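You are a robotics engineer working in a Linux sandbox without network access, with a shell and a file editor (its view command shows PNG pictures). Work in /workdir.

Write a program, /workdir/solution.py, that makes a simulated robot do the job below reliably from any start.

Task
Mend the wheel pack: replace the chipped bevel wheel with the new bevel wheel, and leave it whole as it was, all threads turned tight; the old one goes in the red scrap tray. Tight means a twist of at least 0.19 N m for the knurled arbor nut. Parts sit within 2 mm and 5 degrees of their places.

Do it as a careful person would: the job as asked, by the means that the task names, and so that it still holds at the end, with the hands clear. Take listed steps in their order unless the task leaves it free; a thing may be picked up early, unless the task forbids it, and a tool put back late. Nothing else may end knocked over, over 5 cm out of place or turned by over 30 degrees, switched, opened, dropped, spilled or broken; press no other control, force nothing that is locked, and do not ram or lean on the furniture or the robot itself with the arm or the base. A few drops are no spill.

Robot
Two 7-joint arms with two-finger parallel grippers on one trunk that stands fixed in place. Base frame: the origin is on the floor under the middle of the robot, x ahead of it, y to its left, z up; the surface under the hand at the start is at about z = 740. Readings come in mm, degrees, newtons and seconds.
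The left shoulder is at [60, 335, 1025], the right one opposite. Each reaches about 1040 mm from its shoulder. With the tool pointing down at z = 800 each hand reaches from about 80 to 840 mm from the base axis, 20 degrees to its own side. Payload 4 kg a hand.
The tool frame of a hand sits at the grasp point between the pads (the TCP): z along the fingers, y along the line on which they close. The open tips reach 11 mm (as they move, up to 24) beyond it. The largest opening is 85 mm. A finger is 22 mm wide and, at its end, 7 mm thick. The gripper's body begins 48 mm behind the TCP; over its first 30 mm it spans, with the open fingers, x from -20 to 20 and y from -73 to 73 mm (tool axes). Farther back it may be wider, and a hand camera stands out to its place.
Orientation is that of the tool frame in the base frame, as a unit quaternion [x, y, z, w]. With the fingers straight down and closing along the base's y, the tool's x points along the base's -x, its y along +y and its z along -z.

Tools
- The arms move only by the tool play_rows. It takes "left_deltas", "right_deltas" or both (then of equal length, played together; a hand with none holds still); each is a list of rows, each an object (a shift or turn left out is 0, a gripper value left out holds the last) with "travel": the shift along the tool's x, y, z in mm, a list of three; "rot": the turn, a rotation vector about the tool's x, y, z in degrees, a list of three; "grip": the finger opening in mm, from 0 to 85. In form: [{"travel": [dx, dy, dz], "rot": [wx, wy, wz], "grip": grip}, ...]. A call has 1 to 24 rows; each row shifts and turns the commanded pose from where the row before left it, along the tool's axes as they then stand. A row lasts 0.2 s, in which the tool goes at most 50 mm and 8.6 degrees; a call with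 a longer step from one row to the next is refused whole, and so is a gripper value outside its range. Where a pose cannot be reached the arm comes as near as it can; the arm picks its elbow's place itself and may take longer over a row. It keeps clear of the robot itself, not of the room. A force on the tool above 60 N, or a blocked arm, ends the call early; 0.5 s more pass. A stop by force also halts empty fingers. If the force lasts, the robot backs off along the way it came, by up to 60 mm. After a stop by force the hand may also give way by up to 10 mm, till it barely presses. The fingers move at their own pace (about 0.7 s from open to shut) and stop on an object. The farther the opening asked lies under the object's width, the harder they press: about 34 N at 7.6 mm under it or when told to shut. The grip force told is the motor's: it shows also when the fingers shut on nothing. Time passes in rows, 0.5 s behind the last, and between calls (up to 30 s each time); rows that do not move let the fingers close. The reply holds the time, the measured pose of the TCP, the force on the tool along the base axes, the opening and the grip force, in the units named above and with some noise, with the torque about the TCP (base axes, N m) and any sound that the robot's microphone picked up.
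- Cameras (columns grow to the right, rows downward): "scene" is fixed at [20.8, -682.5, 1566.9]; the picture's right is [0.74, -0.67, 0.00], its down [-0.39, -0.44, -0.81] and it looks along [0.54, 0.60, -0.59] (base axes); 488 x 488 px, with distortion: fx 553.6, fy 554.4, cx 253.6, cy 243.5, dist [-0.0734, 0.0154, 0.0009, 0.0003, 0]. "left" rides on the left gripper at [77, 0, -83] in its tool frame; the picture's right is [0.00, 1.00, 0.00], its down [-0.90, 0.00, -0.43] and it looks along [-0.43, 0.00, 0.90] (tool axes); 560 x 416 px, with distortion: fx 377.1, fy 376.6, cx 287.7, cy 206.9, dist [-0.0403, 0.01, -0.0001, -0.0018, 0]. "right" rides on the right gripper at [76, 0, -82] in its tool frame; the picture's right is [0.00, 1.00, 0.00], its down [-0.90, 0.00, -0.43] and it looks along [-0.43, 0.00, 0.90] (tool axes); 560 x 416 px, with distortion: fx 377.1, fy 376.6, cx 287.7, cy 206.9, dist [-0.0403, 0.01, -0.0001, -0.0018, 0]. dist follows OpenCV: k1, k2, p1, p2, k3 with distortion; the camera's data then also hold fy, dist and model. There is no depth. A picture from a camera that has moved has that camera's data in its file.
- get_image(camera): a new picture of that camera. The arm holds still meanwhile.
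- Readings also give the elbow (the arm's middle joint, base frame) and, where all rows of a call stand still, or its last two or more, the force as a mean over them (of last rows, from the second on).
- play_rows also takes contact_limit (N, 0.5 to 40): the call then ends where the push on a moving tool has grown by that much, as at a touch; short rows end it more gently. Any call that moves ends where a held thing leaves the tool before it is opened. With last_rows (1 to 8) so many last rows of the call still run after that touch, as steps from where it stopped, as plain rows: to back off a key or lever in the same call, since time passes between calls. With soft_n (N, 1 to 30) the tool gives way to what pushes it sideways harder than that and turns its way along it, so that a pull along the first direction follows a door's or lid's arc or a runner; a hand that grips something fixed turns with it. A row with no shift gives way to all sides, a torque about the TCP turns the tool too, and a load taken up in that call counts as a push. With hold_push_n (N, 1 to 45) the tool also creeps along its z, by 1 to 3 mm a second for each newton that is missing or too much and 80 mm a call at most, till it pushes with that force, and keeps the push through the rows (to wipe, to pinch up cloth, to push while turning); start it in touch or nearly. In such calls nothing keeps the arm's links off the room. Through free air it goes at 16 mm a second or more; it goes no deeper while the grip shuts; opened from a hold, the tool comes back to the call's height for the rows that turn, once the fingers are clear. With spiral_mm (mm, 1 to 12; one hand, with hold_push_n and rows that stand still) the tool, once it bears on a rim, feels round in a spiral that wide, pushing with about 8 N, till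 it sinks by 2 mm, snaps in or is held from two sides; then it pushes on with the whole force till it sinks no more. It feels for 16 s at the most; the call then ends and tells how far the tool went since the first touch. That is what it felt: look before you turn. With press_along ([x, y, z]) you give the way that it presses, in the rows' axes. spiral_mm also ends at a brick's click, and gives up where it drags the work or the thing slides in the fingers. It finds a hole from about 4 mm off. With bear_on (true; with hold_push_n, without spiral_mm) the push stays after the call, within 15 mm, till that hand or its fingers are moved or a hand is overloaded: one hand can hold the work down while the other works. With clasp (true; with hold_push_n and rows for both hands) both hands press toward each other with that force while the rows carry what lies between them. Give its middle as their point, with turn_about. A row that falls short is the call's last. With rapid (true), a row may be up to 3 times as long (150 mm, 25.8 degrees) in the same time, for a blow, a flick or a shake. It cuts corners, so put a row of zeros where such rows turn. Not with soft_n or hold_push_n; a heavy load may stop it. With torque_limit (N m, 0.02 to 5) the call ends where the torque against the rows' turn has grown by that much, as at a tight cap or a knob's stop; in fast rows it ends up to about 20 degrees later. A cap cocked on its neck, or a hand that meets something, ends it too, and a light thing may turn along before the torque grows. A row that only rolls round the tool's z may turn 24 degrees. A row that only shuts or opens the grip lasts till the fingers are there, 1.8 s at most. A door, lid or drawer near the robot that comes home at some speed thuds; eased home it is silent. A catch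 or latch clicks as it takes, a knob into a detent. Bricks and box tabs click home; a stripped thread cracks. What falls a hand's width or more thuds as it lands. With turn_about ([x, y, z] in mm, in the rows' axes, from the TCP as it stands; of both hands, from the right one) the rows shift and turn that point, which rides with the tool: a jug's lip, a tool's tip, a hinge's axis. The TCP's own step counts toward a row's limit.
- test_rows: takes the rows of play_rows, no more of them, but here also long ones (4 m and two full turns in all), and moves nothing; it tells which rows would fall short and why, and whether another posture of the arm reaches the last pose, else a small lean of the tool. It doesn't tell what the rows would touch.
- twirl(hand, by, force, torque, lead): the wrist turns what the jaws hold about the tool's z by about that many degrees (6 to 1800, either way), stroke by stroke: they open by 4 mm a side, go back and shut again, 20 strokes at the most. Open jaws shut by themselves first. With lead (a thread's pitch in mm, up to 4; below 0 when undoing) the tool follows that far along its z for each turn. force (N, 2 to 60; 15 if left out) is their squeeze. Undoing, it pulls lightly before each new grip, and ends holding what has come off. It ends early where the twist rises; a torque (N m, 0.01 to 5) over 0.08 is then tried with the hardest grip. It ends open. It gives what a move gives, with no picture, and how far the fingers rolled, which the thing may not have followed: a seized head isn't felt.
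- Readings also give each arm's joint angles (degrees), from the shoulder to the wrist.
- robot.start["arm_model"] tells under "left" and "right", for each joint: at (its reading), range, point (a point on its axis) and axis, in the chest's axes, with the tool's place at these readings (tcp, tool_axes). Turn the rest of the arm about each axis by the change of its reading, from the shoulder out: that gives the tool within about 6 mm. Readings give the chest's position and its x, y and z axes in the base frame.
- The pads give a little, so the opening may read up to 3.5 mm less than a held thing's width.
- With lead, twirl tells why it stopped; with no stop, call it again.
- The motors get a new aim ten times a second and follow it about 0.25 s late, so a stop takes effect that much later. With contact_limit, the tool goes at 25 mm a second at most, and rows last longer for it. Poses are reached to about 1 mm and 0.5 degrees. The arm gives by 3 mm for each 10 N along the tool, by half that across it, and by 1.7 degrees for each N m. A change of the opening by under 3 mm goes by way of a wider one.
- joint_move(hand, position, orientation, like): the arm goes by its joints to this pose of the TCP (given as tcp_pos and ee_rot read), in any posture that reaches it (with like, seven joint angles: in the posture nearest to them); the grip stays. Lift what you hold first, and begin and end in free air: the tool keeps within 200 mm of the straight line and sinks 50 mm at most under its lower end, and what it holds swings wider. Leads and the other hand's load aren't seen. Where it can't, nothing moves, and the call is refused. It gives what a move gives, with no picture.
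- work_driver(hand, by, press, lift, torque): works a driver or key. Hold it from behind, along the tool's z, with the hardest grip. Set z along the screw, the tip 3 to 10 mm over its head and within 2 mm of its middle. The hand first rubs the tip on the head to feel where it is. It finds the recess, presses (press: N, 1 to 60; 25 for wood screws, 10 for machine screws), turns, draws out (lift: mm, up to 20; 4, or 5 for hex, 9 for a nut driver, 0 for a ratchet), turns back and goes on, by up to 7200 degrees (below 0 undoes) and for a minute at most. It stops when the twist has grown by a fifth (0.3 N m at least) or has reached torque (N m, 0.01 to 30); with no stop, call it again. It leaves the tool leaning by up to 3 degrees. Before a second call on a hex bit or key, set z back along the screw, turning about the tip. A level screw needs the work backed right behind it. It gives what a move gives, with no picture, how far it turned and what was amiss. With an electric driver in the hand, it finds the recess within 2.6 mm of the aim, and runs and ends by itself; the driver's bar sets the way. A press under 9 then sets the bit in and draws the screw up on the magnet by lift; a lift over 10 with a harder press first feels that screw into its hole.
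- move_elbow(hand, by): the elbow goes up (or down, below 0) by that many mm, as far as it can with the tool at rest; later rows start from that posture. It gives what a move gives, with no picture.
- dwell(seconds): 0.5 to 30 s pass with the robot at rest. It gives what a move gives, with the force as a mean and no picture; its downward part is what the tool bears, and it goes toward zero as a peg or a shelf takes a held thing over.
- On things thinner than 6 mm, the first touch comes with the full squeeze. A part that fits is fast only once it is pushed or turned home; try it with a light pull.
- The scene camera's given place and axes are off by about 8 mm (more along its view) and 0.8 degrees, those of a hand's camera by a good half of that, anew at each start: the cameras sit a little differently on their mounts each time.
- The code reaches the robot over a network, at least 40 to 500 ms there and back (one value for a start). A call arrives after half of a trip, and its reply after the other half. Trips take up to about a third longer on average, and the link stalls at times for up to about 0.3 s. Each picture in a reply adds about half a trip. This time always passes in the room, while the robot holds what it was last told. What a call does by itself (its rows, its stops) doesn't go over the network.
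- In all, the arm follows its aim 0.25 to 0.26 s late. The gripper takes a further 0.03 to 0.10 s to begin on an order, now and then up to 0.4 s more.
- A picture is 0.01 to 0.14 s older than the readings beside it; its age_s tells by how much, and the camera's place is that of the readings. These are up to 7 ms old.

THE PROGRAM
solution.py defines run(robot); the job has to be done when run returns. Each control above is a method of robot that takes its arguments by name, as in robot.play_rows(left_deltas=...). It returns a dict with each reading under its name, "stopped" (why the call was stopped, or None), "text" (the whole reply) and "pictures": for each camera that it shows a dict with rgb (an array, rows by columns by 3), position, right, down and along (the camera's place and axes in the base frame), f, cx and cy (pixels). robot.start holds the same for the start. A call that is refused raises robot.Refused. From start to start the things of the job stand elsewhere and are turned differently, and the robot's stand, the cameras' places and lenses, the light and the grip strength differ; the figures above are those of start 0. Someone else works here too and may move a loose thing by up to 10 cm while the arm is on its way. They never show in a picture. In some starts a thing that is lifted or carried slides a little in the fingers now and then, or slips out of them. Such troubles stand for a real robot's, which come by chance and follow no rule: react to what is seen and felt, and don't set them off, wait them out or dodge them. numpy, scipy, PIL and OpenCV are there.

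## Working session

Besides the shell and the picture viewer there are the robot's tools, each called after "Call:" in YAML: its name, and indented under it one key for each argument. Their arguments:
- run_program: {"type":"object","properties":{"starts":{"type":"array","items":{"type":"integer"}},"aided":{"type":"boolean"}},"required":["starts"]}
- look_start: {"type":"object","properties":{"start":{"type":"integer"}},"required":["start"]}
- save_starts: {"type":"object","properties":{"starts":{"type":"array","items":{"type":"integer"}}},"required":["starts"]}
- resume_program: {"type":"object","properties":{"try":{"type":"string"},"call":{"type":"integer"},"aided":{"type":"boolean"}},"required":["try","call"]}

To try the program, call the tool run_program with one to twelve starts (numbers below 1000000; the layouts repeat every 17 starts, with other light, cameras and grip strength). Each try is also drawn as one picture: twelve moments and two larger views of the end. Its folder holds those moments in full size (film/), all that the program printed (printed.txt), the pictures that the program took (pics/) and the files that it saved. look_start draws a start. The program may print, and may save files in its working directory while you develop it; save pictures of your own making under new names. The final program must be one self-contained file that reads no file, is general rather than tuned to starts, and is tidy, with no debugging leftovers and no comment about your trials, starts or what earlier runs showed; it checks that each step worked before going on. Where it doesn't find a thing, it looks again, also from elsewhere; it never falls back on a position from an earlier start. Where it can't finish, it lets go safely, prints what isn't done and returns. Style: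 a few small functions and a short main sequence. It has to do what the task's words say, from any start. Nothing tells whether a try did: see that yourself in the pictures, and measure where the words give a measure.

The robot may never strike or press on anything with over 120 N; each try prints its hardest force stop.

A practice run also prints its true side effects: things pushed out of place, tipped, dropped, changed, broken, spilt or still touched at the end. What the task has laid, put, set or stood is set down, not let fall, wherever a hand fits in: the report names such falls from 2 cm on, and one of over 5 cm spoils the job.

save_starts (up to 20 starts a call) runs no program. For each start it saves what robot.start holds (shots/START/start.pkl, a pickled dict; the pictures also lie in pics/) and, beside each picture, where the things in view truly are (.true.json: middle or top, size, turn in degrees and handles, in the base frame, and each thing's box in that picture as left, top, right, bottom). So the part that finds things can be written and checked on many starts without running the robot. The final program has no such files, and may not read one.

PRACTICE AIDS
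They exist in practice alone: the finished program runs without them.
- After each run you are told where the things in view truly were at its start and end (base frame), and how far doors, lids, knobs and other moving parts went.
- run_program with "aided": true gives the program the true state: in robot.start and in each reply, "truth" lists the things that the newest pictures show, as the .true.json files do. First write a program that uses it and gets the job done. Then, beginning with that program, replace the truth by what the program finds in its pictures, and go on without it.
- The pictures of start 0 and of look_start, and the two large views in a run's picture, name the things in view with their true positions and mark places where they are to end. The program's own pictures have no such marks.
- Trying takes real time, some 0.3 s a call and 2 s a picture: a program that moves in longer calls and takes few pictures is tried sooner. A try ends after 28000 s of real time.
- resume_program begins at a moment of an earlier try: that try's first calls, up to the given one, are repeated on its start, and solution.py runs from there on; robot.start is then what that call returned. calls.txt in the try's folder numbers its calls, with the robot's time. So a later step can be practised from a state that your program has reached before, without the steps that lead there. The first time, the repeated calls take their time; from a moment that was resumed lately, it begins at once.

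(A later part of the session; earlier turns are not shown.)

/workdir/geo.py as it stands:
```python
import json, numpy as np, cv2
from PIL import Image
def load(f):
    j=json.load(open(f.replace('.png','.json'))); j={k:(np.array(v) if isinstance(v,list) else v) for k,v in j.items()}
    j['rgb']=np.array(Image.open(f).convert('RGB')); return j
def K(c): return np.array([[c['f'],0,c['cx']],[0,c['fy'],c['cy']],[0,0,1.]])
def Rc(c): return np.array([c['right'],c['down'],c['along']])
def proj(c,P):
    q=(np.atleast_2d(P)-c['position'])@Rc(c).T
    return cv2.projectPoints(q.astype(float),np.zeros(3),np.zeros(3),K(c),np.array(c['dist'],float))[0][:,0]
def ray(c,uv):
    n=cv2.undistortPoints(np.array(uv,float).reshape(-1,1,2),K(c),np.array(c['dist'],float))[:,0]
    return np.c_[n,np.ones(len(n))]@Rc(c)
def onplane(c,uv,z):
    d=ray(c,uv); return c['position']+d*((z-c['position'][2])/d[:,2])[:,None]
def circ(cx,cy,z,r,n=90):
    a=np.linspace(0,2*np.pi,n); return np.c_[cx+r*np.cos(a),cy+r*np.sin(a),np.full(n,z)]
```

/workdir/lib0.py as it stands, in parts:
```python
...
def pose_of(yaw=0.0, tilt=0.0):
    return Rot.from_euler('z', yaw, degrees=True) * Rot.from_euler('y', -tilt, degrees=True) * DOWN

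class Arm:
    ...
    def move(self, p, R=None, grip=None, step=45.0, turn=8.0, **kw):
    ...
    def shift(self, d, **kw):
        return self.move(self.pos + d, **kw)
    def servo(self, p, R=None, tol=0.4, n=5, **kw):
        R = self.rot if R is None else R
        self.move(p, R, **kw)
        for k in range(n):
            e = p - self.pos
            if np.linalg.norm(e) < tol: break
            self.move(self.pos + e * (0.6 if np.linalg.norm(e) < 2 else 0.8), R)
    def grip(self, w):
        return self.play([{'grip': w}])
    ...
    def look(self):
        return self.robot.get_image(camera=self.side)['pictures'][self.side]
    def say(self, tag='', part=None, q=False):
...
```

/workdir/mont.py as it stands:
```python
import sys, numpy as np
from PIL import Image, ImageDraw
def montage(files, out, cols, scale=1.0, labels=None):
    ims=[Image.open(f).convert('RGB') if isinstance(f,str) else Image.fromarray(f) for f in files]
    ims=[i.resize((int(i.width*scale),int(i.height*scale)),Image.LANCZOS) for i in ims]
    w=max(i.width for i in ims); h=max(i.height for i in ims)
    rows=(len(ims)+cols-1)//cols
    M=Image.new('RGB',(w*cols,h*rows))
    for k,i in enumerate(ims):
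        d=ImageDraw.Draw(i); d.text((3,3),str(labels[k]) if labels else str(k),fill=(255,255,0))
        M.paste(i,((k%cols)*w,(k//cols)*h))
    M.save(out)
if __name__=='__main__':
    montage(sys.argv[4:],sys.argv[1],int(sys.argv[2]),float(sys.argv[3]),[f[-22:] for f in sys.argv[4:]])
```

Call:
run_program:
  starts: [0]
  aided: true

```text
start 0: the program ran to its end; ended at 288 s after 206 calls; force stops 0; side effects: none; picture: runs/009_start0/film.png
truly, at the start (base frame, mm): flute wheel middle [555.0, 28.0, 804.0], turned -90.0 degrees; bevel wheel middle [359.0, 107.0, 750.0], turned -114.0 degrees; middle spacer middle [555.0, 28.0, 854.0], turned -90.0 degrees; cup wheel middle [555.0, 28.0, 876.0], turned -90.0 degrees; long spacer middle [555.0, 28.0, 886.0], turned -90.0 degrees; knurled arbor nut middle [555.0, 28.0, 911.0], turned -90.0 degrees; chipped bevel wheel middle [555.0, 28.0, 836.0], turned -90.0 degrees; red scrap tray inside top [694.0, -284.0, 744.0], turned 72.0 degrees
truly, at the end (base frame, mm): flute wheel middle [555.0, 28.0, 804.0], turned -90.0 degrees; bevel wheel middle [359.0, 107.0, 750.0], turned -114.0 degrees; cup wheel middle [449.0, 198.0, 754.0], turned -91.0 degrees; long spacer middle [407.0, -63.0, 756.0], turned -171.0 degrees; knurled arbor nut middle [398.0, -20.0, 748.0], turned 15.0 degrees; chipped bevel wheel middle [555.0, 28.0, 836.0], turned -90.0 degrees; red scrap tray inside top [694.0, -284.0, 744.0], turned 72.0 degrees; leaflet middle [763.0, 41.0, 873.0], turned -94.0 degrees; red scrap tray middle [694.0, -284.0, 754.0], turned -108.0 degrees
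55.0, 28.0, 945.0] -90.0 1
down 212.9 [412.1 -89.1 909.5] y-0.2 t0.2 F [ 0.1  0.  -0.4] T [ 0.02 -0.04 -0.01] 32.1 33.4   | [412.0, -89.0, 879.0] -91.0 0
open 214.0 [412.1 -89.1 909.7] y-0.2 t0.1 F [-0.02  0.1  -0.09] T [ 0.02  0.   -0.01] 52.3 0.1  ['heard: thud'] | [407.0, -63.0, 756.0] -171.0 90
up 214.8 [412.1 -88.9 910.7] y-0.2 t0.1 F [-0.5 -0.1  0.5] T [0.01 0.   0.  ] 52.3 0.1  ['left hand out of reach, approached as far as the arm can: row 1 (row 1: the arm would meet the other arm; short by 39.0 mm and 0.0 degrees)'] | [407.0, -63.0, 756.0] -171.0 90
grip 226.8 [555.2  28.  895.2] y0.5 t0.2 F [-0.18  0.12  0.45] T [0.04 0.   0.  ] 74.7 33.7   | [555.0, 28.0, 876.0] -90.0 0
lifted 228.8 [555.6  28.9 964.2] y0.5 t0.2 F [-0.7  0.4 -0.5] T [-0.03 -0.02  0.  ] 74.7 34.0   | [555.0, 29.0, 945.0] -90.0 0
down 234.8 [449.1 197.8 773.4] y-0.1 t0.3 F [0.  0.1 0. ] T [ 0.02  0.03 -0.01] 74.7 33.5  ["stopped in row 4 (left hand): the force on the tool changed by as much as was asked; the commanded pose now lies on the row's line, as far along as the tool got"] | [449.0, 198.0, 754.0] -91.0 0
open 236.5 [448.4 198.6 773.3] y-0.1 t0.3 F [0.03 0.   0.22] T [0.02 0.   0.01] 85.1 0.1   | [449.0, 198.0, 754.0] -91.0 0
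up 237.4 [448.5 199.1 812.4] y-0.1 t0.3 F [-1.6 -0.3  0.5] T [ 0.   -0.05 -0.02] 85.1 0.1   | [449.0, 198.0, 754.0] -91.0 0
deep 253.2 [553.9  28.4 872.7] y-0.2 t0.1 F [-0.5  1.   0.3] T [-0.03  0.01  0.  ] 50.6 0.1   
grip 254.6 [554.2  28.5 873.3] y-0.2 t0.1 F [ 0.12 -0.09 -0.01] T [-0.01  0.04 -0.01] 34.0 33.8   | [555.0, 28.0, 854.0] -90.0 0
lifted 257.1 [554.9  27.8 957.6] y-0.2 t0.2 F [-0.7  0.1 -1. ] T [0.01 0.   0.03] 34.0 34.3   | [556.0, 28.0, 938.0] -90.0 0
down 263.0 [450.1 301.6 767.4] y0.3 t0.1 F [-1.2  0.5  0.3] T [0.03 0.01 0.02] 34.0 33.9  ["stopped in row 6 (left hand): the force on the tool changed by as much as was asked; the commanded pose now lies on the row's line, as far along as the tool got"] | [451.0, 302.0, 748.0] -89.0 0
open 264.2 [450.2 301.6 767.4] y0.3 t0.1 F [ 0.08 -0.06  0.13] T [ 0.03 -0.02 -0.03] 54.0 0.2   | [451.0, 302.0, 748.0] -89.0 0
up 265.1 [449.6 301.1 808.3] y0.3 t0.0 F [ 0.2 -0.4  0.9] T [-0.02  0.01 -0.02] 54.0 0.0   | [451.0, 302.0, 748.0] -89.0 0
palm 283.0 [554.2  27.9 867.3] y-0.1 t0.4 F [ 0.3 -0.9 -0.1] T [-0.03  0.   -0.01] 60.0 0.2  ["stopped in row 13 (left hand): the force on the tool changed by as much as was asked; the commanded pose now lies on the row's line, as far along as the tool got"]
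```

```bash
cd /workdir; cat $(ls -d runs/* | tail -1)/printed.txt | cut -c1-250 | head -36
```

```text
at 8.8 [556.1  28.3 928. ] y-0.0 t0.0 F [ 0.   0.8 -0.3] T [ 0.01  0.   -0.01] 56.8 0.0   | [555.0, 28.0, 911.0] -90.0 0
grip 9.8 [554.5  28.2 927.9] y-0.0 t0.0 F [-0.94 -0.4   0.36] T [ 0.02 -0.02  0.  ] 42.8 33.2   | [555.0, 28.0, 911.0] -90.0 0
[-1.3, -0.6, 0.9] [-0.94, -0.4, 0.36]
break 10.6 [554.7  28.2 927.9] y0.5 t0.1 F [-3.6  1.3  2.2] T [-0.02  0.1  -0.25] 42.8 33.6   | [555.0, 28.0, 911.0] -90.0 0
break 11.5 [555.   28.2 927.9] y1.4 t0.1 F [-1.7 -1.3  2.3] T [ 0.04  0.02 -0.3 ] 42.8 34.2   | [555.0, 28.0, 911.0] -90.0 0
break 12.3 [555.2  28.3 927.8] y2.7 t0.1 F [-0.3 -0.8  3.4] T [-0.02 -0.01 -0.26] 42.8 33.9   | [555.0, 28.0, 911.0] -90.0 0
break 13.1 [555.2  28.3 927.7] y3.3 t0.1 F [-0.2 -1.1  2.1] T [ 0.01  0.04 -0.32] 42.8 34.0   | [555.0, 28.0, 911.0] -90.0 0
break 14.0 [554.8  28.4 927.7] y4.4 t0.1 F [ 1.2 -1.9  2. ] T [ 0.   -0.04 -0.22] 42.8 33.6   | [555.0, 28.0, 911.0] -90.0 0
break 14.8 [554.7  28.  927.6] y5.5 t0.2 F [ 1.1 -0.3  2.4] T [-0.02  0.01 -0.21] 42.8 33.6   | [555.0, 28.0, 911.0] -90.0 0
turned 44.8 [555.2  27.9 928.5] y119.7 t0.3 F [0.4 0.5 2.1] T [0.03 0.01 0.  ] 42.4 33.6   | [555.0, 28.0, 912.0] -100.0 0
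pull 46.2 [555.2  27.9 928.6] y119.7 t0.3 F [-0.5  0.2  0.4] T [-0.02  0.04  0.05] 42.4 34.0  ["stopped in row 4 (left hand): the force on the tool changed by as much as was asked; the commanded pose now lies on the row's line, as far along as the to
turned 81.5 [555.2  27.9 929.6] y119.8 t0.0 F [-0.2  0.3  1.8] T [0.02 0.04 0.03] 41.4 33.9   | [555.0, 28.0, 914.0] -104.0 0
pull 83.0 [555.2  27.9 929.6] y119.8 t0.0 F [0.5 0.8 0.3] T [ 0.03 -0.01  0.  ] 41.4 33.5  ["stopped in row 4 (left hand): the force on the tool changed by as much as was asked; the commanded pose now lies on the row's line, as far along as the tool 
turned 116.1 [555.1  27.9 931.1] y119.8 t0.1 F [1.7 0.1 0. ] T [-0.01  0.01 -0.04] 41.7 33.6   | [555.0, 28.0, 915.0] -105.0 0
pull 117.5 [555.1  27.9 931.1] y119.7 t0.1 F [0.  0.4 0.1] T [0.02 0.03 0.08] 41.7 34.0  ["stopped in row 4 (left hand): the force on the tool changed by as much as was asked; the commanded pose now lies on the row's line, as far along as the tool go
turned 150.6 [554.8  28.8 933.4] y119.7 t0.3 F [-2.9  5.4  1.9] T [ 0.02  0.02 -0.01] 41.4 34.0   | [555.0, 28.0, 917.0] -105.0 0
pull 152.1 [554.8  28.8 933.4] y119.7 t0.3 F [-0.3  0.6 -1.4] T [0.05 0.05 0.05] 41.4 33.9  ["stopped in row 4 (left hand): the force on the tool changed by as much as was asked; the commanded pose now lies on the row's line, as far along as the tool
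turned 176.0 [554.7  27.8 932.7] y120.3 t0.3 F [0.8 0.5 0.9] T [-0.01 -0.04 -0.02] 41.6 33.7   | [555.0, 28.0, 917.0] 135.0 0
pull 177.9 [554.7  27.7 944.1] y120.3 t0.4 F [ 0.4 -1.  -1.4] T [-0.03  0.02 -0.02] 41.6 33.9   | [555.0, 28.0, 928.0] 135.0 0
lifted 178.7 [555.2  27.1 953.7] y120.3 t0.4 F [ 0.7 -0.8 -1.6] T [0. 0. 0.] 41.6 33.5   | [555.0, 27.0, 938.0] 135.0 0
down 186.8 [398.4 -20.5 764. ] y-0.3 t0.1 F [ 0.6 -0.7 -0.4] T [0.02 0.   0.03] 41.6 33.8  ["stopped in row 7 (left hand): the force on the tool changed by as much as was asked; the commanded pose now lies on the row's line, as far along as the tool 
open 187.8 [399.1 -21.  764.1] y-0.3 t0.1 F [-0.02 -0.19 -0.34] T [-0.02  0.03 -0.01] 64.0 0.1   | [398.0, -20.0, 748.0] 15.0 0
up 188.6 [399.4 -20.3 803.3] y-0.3 t0.0 F [0.  0.3 0. ] T [-0.04  0.03 -0.03] 64.0 0.0   | [398.0, -20.0, 748.0] 15.0 0
grip 203.7 [555.2  27.8 916.4] y0.3 t0.2 F [0.05 0.61 0.14] T [0.05 0.   0.  ] 32.1 34.2   | [555.0, 28.0, 886.0] -90.0 0
lifted 205.6 [554.9  27.9 974.8] y0.2 t0.1 F [ 0.1 -0.2  0.3] T [ 0.02 -0.01 -0.02] 32.1 34.1   | [555.0, 28.0, 945.0] -90.0 1
down 212.9 [412.1 -89.1 909.5] y-0.2 t0.2 F [ 0.1  0.  -0.4] T [ 0.02 -0.04 -0.01] 32.1 33.4   | [412.0, -89.0, 879.0] -91.0 0
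open 214.0 [412.1 -89.1 909.7] y-0.2 t0.1 F [-0.02  0.1  -0.09] T [ 0.02  0.   -0.01] 52.3 0.1  ['heard: thud'] | [407.0, -63.0, 756.0] -171.0 90
up 214.8 [412.1 -88.9 910.7] y-0.2 t0.1 F [-0.5 -0.1  0.5] T [0.01 0.   0.  ] 52.3 0.1  ['left hand out of reach, approached as far as the arm can: row 1 (row 1: the arm would meet the other arm; short by 39.0 mm and 0.0 degrees)'] | [407.0, -63.0, 7
grip 226.8 [555.2  28.  895.2] y0.5 t0.2 F [-0.18  0.12  0.45] T [0.04 0.   0.  ] 74.7 33.7   | [555.0, 28.0, 876.0] -90.0 0
lifted 228.8 [555.6  28.9 964.2] y0.5 t0.2 F [-0.7  0.4 -0.5] T [-0.03 -0.02  0.  ] 74.7 34.0   | [555.0, 29.0, 945.0] -90.0 0
down 234.8 [449.1 197.8 773.4] y-0.1 t0.3 F [0.  0.1 0. ] T [ 0.02  0.03 -0.01] 74.7 33.5  ["stopped in row 4 (left hand): the force on the tool changed by as much as was asked; the commanded pose now lies on the row's line, as far along as the tool 
open 236.5 [448.4 198.6 773.3] y-0.1 t0.3 F [0.03 0.   0.22] T [0.02 0.   0.01] 85.1 0.1   | [449.0, 198.0, 754.0] -91.0 0
up 237.4 [448.5 199.1 812.4] y-0.1 t0.3 F [-1.6 -0.3  0.5] T [ 0.   -0.05 -0.02] 85.1 0.1   | [449.0, 198.0, 754.0] -91.0 0
deep 253.2 [553.9  28.4 872.7] y-0.2 t0.1 F [-0.5  1.   0.3] T [-0.03  0.01  0.  ] 50.6 0.1   
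grip 254.6 [554.2  28.5 873.3] y-0.2 t0.1 F [ 0.12 -0.09 -0.01] T [-0.01  0.04 -0.01] 34.0 33.8   | [555.0, 28.0, 854.0] -90.0 0
lifted 257.1 [554.9  27.8 957.6] y-0.2 t0.2 F [-0.7  0.1 -1. ] T [0.01 0.   0.03] 34.0 34.3   | [556.0, 28.0, 938.0] -90.0 0
```

```bash
cd /workdir; python3 mont.py view/a.png 4 0.75 $(ls runs/009_start0/pics/*left.png | tail -n +2); ls runs/009_start0/pics/*left.png | wc -l
```

```text
22
```

View /workdir/view/a.png

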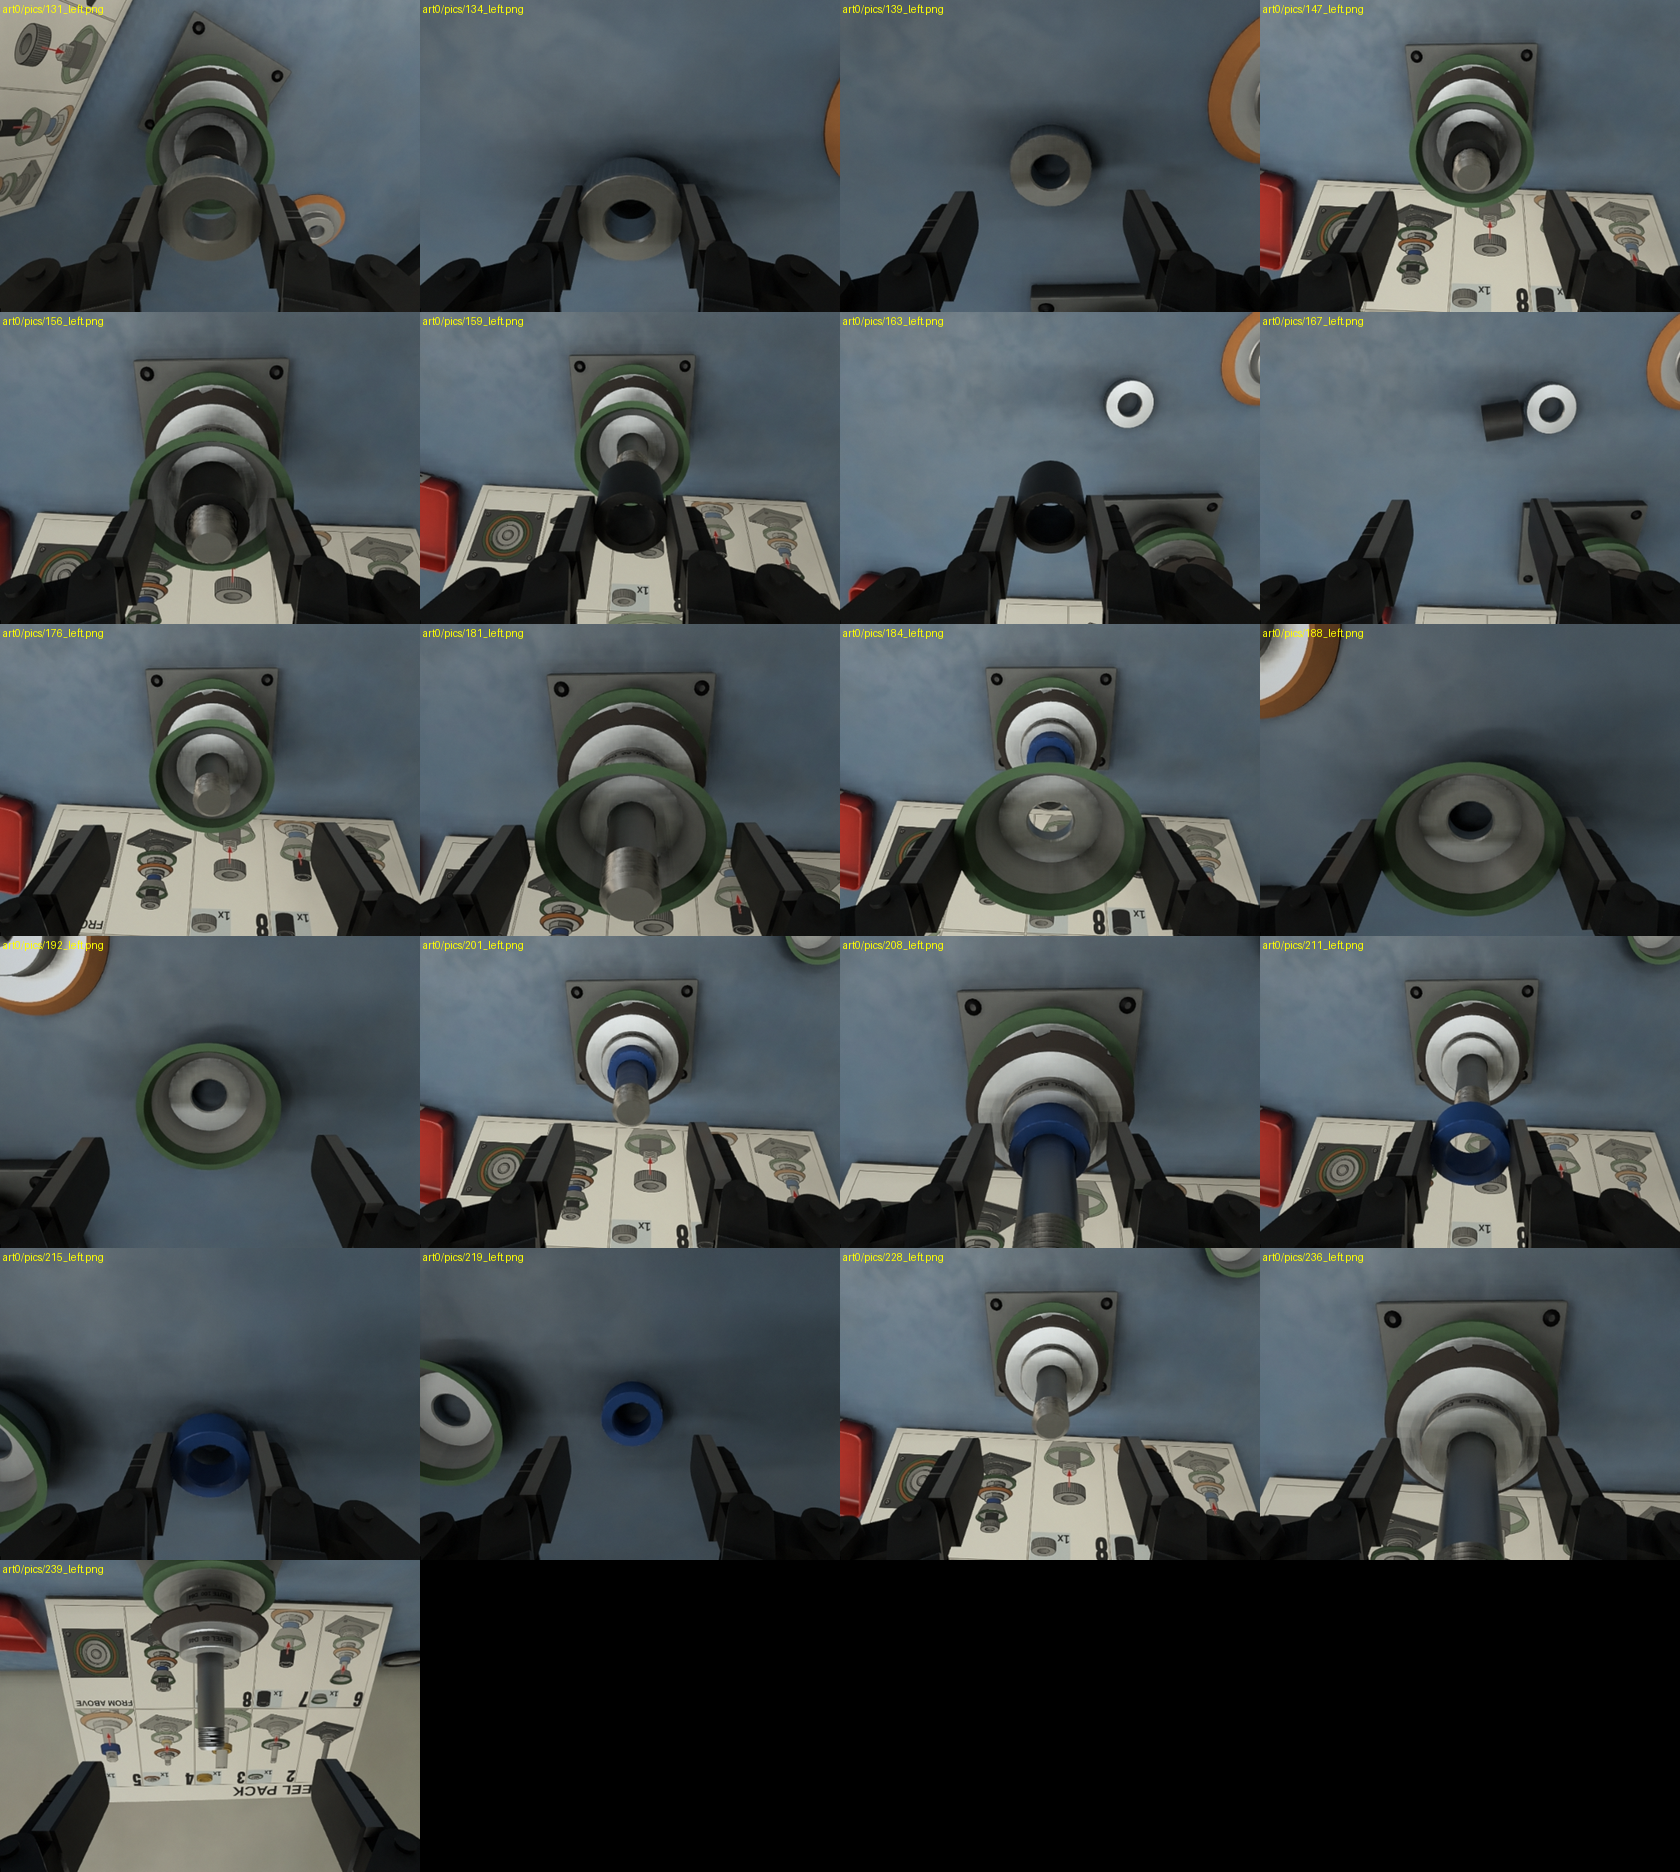

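```bash
cd /workdir; python3 -c "
from geo import *
c=load('runs/009_start0/pics/239_left.png')
ys=np.arange(75,-25,-0.15); zs=np.arange(930,810,-0.15)
Y,Z=np.meshgrid(ys,zs); P=np.c_[np.full(Y.size,555.),Y.ravel(),Z.ravel()]
uv=proj(c,P).reshape(Y.shape+(2,)).astype(np.float32)
im=cv2.remap(c['rgb'],uv[...,0],uv[...,1],cv2.INTER_CUBIC)
im=np.clip(im*1.3,0,255).astype(np.uint8)
for z in range(810,930,10):
    r=int((930-z)/0.15); cv2.line(im,(0,r),(30,r),(255,0,0),1); cv2.putText(im,str(z),(32,r+4),0,0.4,(255,0,0))
for y in range(-20,75,10):
    r=int((75-y)/0.15); cv2.line(im,(r,0),(r,30),(255,0,0),1); cv2.putText(im,str(y),(r-8,42),0,0.4,(255,0,0))
b=load('runs/009_start0/pics/134_left.png')['rgb'][180:380,120:440]
b=cv2.resize(np.clip(b*2.0,0,255).astype(np.uint8),None,fx=2.5,fy=2.5,interpolation=cv2.INTER_CUBIC)
d=load('runs/009_start0/pics/159_left.png')['rgb'][210:330,120:440]
d=cv2.resize(np.clip(d*4.0,0,255).astype(np.uint8),None,fx=2.5,fy=2.5,interpolation=cv2.INTER_CUBIC)
Image.fromarray(np.hstack([im,np.vstack([b,d])])).save('view/a.png'); print(c['position'])
"; tail -3 runs/009_start0/calls.txt
```

```text
[345.2  29.5 905. ]
204 284.4 s play_rows
205 287.6 s play_rows
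206 287.7 s get_image
```

View /workdir/view/a.png

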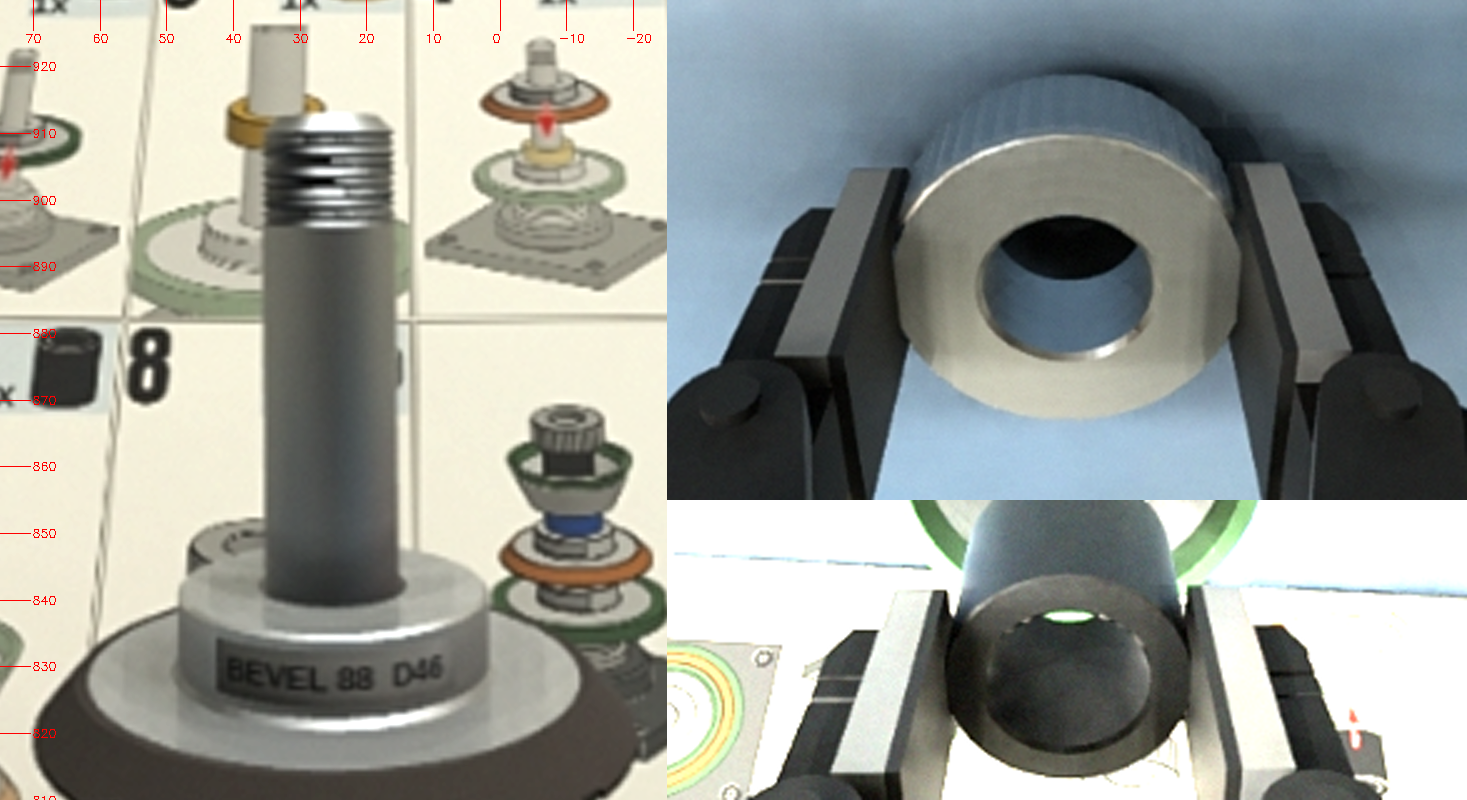

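```bash
cd /workdir; cat >> lib0.py <<'E'
def tip(w):
    return 11 + np.sqrt(57.15**2 - (37.04 - (85 - w) / 2)**2) - 43.53
def swing(A, p, yaw, tilt=0, **kw):
    """go via the right turning sense"""
    y0 = A.yaw
    if A.side == 'left' and y0 < -60: y0 += 360
    if A.side == 'right' and y0 > 60: y0 -= 360
    if abs(yaw - y0) > 120:
        A.move((A.pos + p) / 2, pose_of((yaw + y0) / 2, tilt / 2), turn=8.5)
    return A.move(p, pose_of(yaw, tilt), turn=8.5, **kw)
def tcp_for(pt, R, w, xh=0.0):
    return np.array(pt, float) - R.apply([xh, 0, tip(w)])
E
cat > ex5.py <<'E'
def insert(A, name, c, foot_rel, seat, off=(0, 0, 0)):
    """foot_rel: foot minus tcp"""
    R = A.rot
    A.servo(c + Z * 921 - foot_rel + off, R); A.look(); A.say('hover', name)
    r = A.shift(-Z * 18, step=1.5, contact_limit=8); A.say('enter', name)
    r = A.move(np.r_[A.pos[:2], seat - foot_rel[2] - 3], R, step=5, contact_limit=10); A.say('down', name)

def run(robot):
    L = Arm(robot, 'left'); Rr = Arm(robot, 'right')
    c = np.array([555., 28., 0])
    L.move([400, 150, 1050], pose_of(0, 20))
    L.move([380, 330, 1050], pose_of(0, 0)); L.say('park', q=True)
    robot.get_image(camera='scene')
    R = pose_of(-150, -38)
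    g = tcp_for(c + Z * 840.5, R, 46, -5)
    swing(Rr, g + Z * 130, -150, -38, grip=66); Rr.say('over', q=True); Rr.look()
    Rr.servo(g + Z * 50, R); Rr.look()
    Rr.move(g, R, step=4, contact_limit=5); Rr.say('at', OLD, q=True); Rr.look(); robot.get_image(camera='scene')
    Rr.grip(30); Rr.say('grip', OLD)
    Rr.shift(Z * 105, step=5, contact_limit=12); Rr.say('lift', OLD); Rr.look()
    t = np.array([694., -284, 0]); R = pose_of(-175, -38)
    g = tcp_for(t + Z * (744 + 14.5), R, 46, -5)
    Rr.move(np.r_[g[:2], Rr.pos[2]], R); Rr.move(g + Z * 40, R); Rr.look()
    Rr.move(g - Z * 5, R, step=4, contact_limit=4); Rr.say('tray', OLD, q=True)
    Rr.grip(66); Rr.shift(Z * 100); Rr.say('left', OLD); Rr.look()
    Rr.move([380, -380, 1050], pose_of(-90, 0)); Rr.say('park', q=True)
    n = np.array([359., 107, 0]); R = pose_of(150, -38)
    g = tcp_for(n + Z * 754.5, R, 46, -5)
    swing(L, g + Z * 150, 150, -38, grip=66); L.say('over', q=True); L.look()
    L.move(g + Z * 40, R); L.servo(g + Z * 10, R); L.look()
    L.move(g, R, step=3, contact_limit=5); L.say('at', NEW, q=True); L.look()
    L.grip(30); L.say('grip', NEW)
    rel = n + Z * 740 - L.pos
    L.shift(Z * 200); L.say('lift', NEW); L.look()
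    L.move(c + Z * 935 - rel, R)
    insert(L, NEW, c, rel, 826, (1.5, 0, 0)); L.look(); robot.get_image(camera='scene')
    L.grip(66); L.shift(Z * 110, step=20); L.say('out', NEW); L.look()
E
cat lib0.py ex5.py > solution.py
```

```text
(no output)
```

Call:
resume_program:
  try: "runs/009_start0"
  call: 205
  aided: true

```text
start 0: the program ran to its end; ended at 358 s after 57 calls; force stops 0; side effects: none; picture: runs/010_start0/film.png
truly, at the start (base frame, mm): flute wheel middle [555.0, 28.0, 804.0], turned -90.0 degrees; bevel wheel middle [359.0, 107.0, 750.0], turned -114.0 degrees; middle spacer middle [555.0, 28.0, 854.0], turned -90.0 degrees; cup wheel middle [555.0, 28.0, 876.0], turned -90.0 degrees; long spacer middle [555.0, 28.0, 886.0], turned -90.0 degrees; knurled arbor nut middle [555.0, 28.0, 911.0], turned -90.0 degrees; chipped bevel wheel middle [555.0, 28.0, 836.0], turned -90.0 degrees; red scrap tray inside top [694.0, -284.0, 744.0], turned 72.0 degrees
truly, at the end (base frame, mm): flute wheel middle [555.0, 28.0, 804.0], turned -90.0 degrees; bevel wheel middle [359.0, 107.0, 750.0], turned -114.0 degrees; middle spacer middle [555.0, 28.0, 854.0], turned -90.0 degrees; cup wheel middle [555.0, 29.0, 876.0], turned -90.0 degrees; long spacer middle [450.0, 294.0, 756.0], turned -103.0 degrees; knurled arbor nut middle [398.0, -20.0, 748.0], turned 166.0 degrees; chipped bevel wheel middle [555.0, 28.0, 836.0], turned -90.0 degrees; red scrap tray inside top [694.0, -284.0, 744.0], turned 72.0 degrees; leaflet middle [763.0, 41.0, 873.0], turned -94.0 degrees; red scrap tray middle [694.0, -284.0, 754.0], turned -108.0 degrees
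 -0.01] 66.6 0.0 [59.5, 23.0, 29.1, 104.1, -23.5, 19.0, 13.7]  
at 303.0 [546.1  24.  910.4] y-150.3 t38.4 F [0.8 0.  0.3] T [ 0.01 -0.03 -0.01] 66.6 0.5 [49.5, 29.6, 14.8, 110.5, -29.0, 3.0, 19.1] ["stopped in row 3 (right hand): the force on the tool changed by as much as was asked; the commanded pose now lies on the row's line, as far along as the tool got"] | [555.0, 28.0, 836.0] -90.0 0
grip 304.6 [545.4  23.9 909.4] y-150.1 t38.1 F [0.23 0.2  0.74] T [ 0.    0.03 -0.01] 30.0 0.1   | [555.0, 28.0, 836.0] -90.0 0
lift 309.5 [ 546.7   24.5 1014.7] y-150.1 t38.1 F [ 0.   0.2 -0.1] T [ 0.01 -0.01  0.  ] 30.0 0.0   | [555.0, 28.0, 836.0] -90.0 0
tray 316.8 [ 684.5 -286.   776.2] y-175.1 t38.2 F [-0.3  0.   0.3] T [ 0.02 -0.02  0.03] 30.0 0.0 [-10.3, 50.2, -20.5, 108.7, -35.9, -19.5, 45.4]  | [555.0, 28.0, 836.0] -90.0 0
left 319.2 [ 685.8 -286.5  875.8] y-175.0 t37.8 F [-0.4 -0.5  0.9] T [ 0.03 -0.03  0.03] 65.9 0.1   | [555.0, 28.0, 836.0] -90.0 0
park 322.6 [ 379.2 -379.  1047.8] y-90.2 t0.3 F [-0.3 -0.3 -0.8] T [ 0.05  0.02 -0.03] 65.9 0.1 [-5.0, 2.6, 4.2, 103.7, -0.3, 73.5, 99.1]  
over 330.0 [352.8 114.  930.7] y146.3 t36.8 F [ 0.3 -0.3 -1. ] T [-0.05 -0.03 -0.04] 66.5 0.1 [-31.2, 20.6, -86.2, 144.8, -79.7, -29.9, 74.7] ['left hand out of reach, approached as far as the arm can: row 10 (row 10: joint 4 at its end (1 is at the shoulder); short by 7.0 mm and 4.0 degrees)'] 
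at 338.8 [358.7 107.5 901.1] y147.2 t35.2 F [0.  0.  0.7] T [-0.02 -0.02 -0.02] 66.5 0.1 [-18.3, 37.2, -85.7, 145.2, -77.5, -50.7, 70.1] ['left hand out of reach, approached as far as the arm can: row 3 (row 3: joint 4 at its end (1 is at the shoulder); short by 5.0 mm and 0.0 degrees)'] | [359.0, 107.0, 750.0] -114.0 0
grip 340.2 [358.7 107.5 901.2] y147.2 t35.2 F [0.41 0.07 0.08] T [0.01 0.02 0.  ] 30.5 0.0   | [359.0, 107.0, 750.0] -114.0 0
lift 342.0 [ 361.6  109.2 1101.9] y147.5 t35.0 F [ 0.3 -0.7 -0.4] T [-0.01  0.02  0.01] 30.5 0.0   | [359.0, 107.0, 750.0] -114.0 0
hover 347.1 [ 556.    28.2 1082.2] y149.9 t37.6 F [ 0.1 -0.2 -0.4] T [0.01 0.03 0.01] 30.5 0.1   | [359.0, 107.0, 750.0] -114.0 0
enter 350.4 [ 557.    28.  1064.3] y149.9 t37.6 F [-0.2 -0.1  0.1] T [-0.01 -0.04 -0.01] 30.5 0.2   | [359.0, 107.0, 750.0] -114.0 0
down 354.4 [555.1  29.1 984.3] y149.9 t37.9 F [-0.2 -0.1 -0.6] T [0.01 0.04 0.01] 30.5 0.1   | [359.0, 107.0, 750.0] -114.0 0
out 357.9 [ 554.8   27.2 1094.8] y149.9 t37.9 F [-0.8 -0.5  0.4] T [ 0.03 -0.02 -0.02] 66.3 0.1   | [359.0, 107.0, 750.0] -114.0 0
```

```bash
cd /workdir; cat $(ls -d runs/* | tail -1)/printed.txt | cut -c1-250 | head -9
```

```text
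park 290.5 [ 378.7  329.9 1050.1] y-0.0 t0.6 F [-0.2 -0.8 -1. ] T [0.   0.02 0.03] 85.4 0.1 [-62.3, 39.4, -105.7, 102.1, 37.3, 89.9, 132.5]  
over 296.2 [547.5  22.4 990.6] y-149.9 t37.7 F [ 0.3 -0.4 -0.3] T [ 0.02  0.01 -0.01] 66.6 0.0 [59.5, 23.0, 29.1, 104.1, -23.5, 19.0, 13.7]  
at 303.0 [546.1  24.  910.4] y-150.3 t38.4 F [0.8 0.  0.3] T [ 0.01 -0.03 -0.01] 66.6 0.5 [49.5, 29.6, 14.8, 110.5, -29.0, 3.0, 19.1] ["stopped in row 3 (right hand): the force on the tool changed by as much as was asked; the commanded pose now lies 
grip 304.6 [545.4  23.9 909.4] y-150.1 t38.1 F [0.23 0.2  0.74] T [ 0.    0.03 -0.01] 30.0 0.1   | [555.0, 28.0, 836.0] -90.0 0
lift 309.5 [ 546.7   24.5 1014.7] y-150.1 t38.1 F [ 0.   0.2 -0.1] T [ 0.01 -0.01  0.  ] 30.0 0.0   | [555.0, 28.0, 836.0] -90.0 0
tray 316.8 [ 684.5 -286.   776.2] y-175.1 t38.2 F [-0.3  0.   0.3] T [ 0.02 -0.02  0.03] 30.0 0.0 [-10.3, 50.2, -20.5, 108.7, -35.9, -19.5, 45.4]  | [555.0, 28.0, 836.0] -90.0 0
left 319.2 [ 685.8 -286.5  875.8] y-175.0 t37.8 F [-0.4 -0.5  0.9] T [ 0.03 -0.03  0.03] 65.9 0.1   | [555.0, 28.0, 836.0] -90.0 0
park 322.6 [ 379.2 -379.  1047.8] y-90.2 t0.3 F [-0.3 -0.3 -0.8] T [ 0.05  0.02 -0.03] 65.9 0.1 [-5.0, 2.6, 4.2, 103.7, -0.3, 73.5, 99.1]  
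over 330.0 [352.8 114.  930.7] y146.3 t36.8 F [ 0.3 -0.3 -1. ] T [-0.05 -0.03 -0.04] 66.5 0.1 [-31.2, 20.6, -86.2, 144.8, -79.7, -29.9, 74.7] ['left hand out of reach, approached as far as the arm can: row 10 (row 10: joint 4 at its end (1 is at the 
```

```bash
cd /workdir; python3 -c "
from geo import *
from mont import montage
ims=[]
for s in range(17):
    xs=np.arange(1050,50,-3.); ys=np.arange(750,-750,-3.)
    Y,X=np.meshgrid(ys,xs); P=np.c_[X.ravel(),Y.ravel(),np.full(Y.size,740.)]
    out=np.zeros(X.shape+(3,),np.uint8)
    for cam in ['left','right','scene']:
        c=load(f'shots/{s}/pics/000_{cam}.png')
        q=(P-c['position'])@Rc(c).T
        ok=((q[:,2]>0)&(np.hypot(q[:,0],q[:,1])<1.1*q[:,2])).reshape(X.shape)
        uv=proj(c,P).reshape(Y.shape+(2,)).astype(np.float32)
        im=cv2.remap(c['rgb'],uv[...,0],uv[...,1],cv2.INTER_LINEAR)
        ok&=(uv[...,0]>0)&(uv[...,1]>0)&(uv[...,0]<c['rgb'].shape[1]-1)&(uv[...,1]<c['rgb'].shape[0]-1)
        out[ok]=im[ok]
    for x in range(200,1001,200): out[int((1050-x)/3),::3]=255
    for y in range(-600,601,200): out[::3,int((750-y)/3)]=255
    ims.append(out)
montage(ims[:16],'view/a.png',4,0.9)
"
```

```text
(no output)
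```

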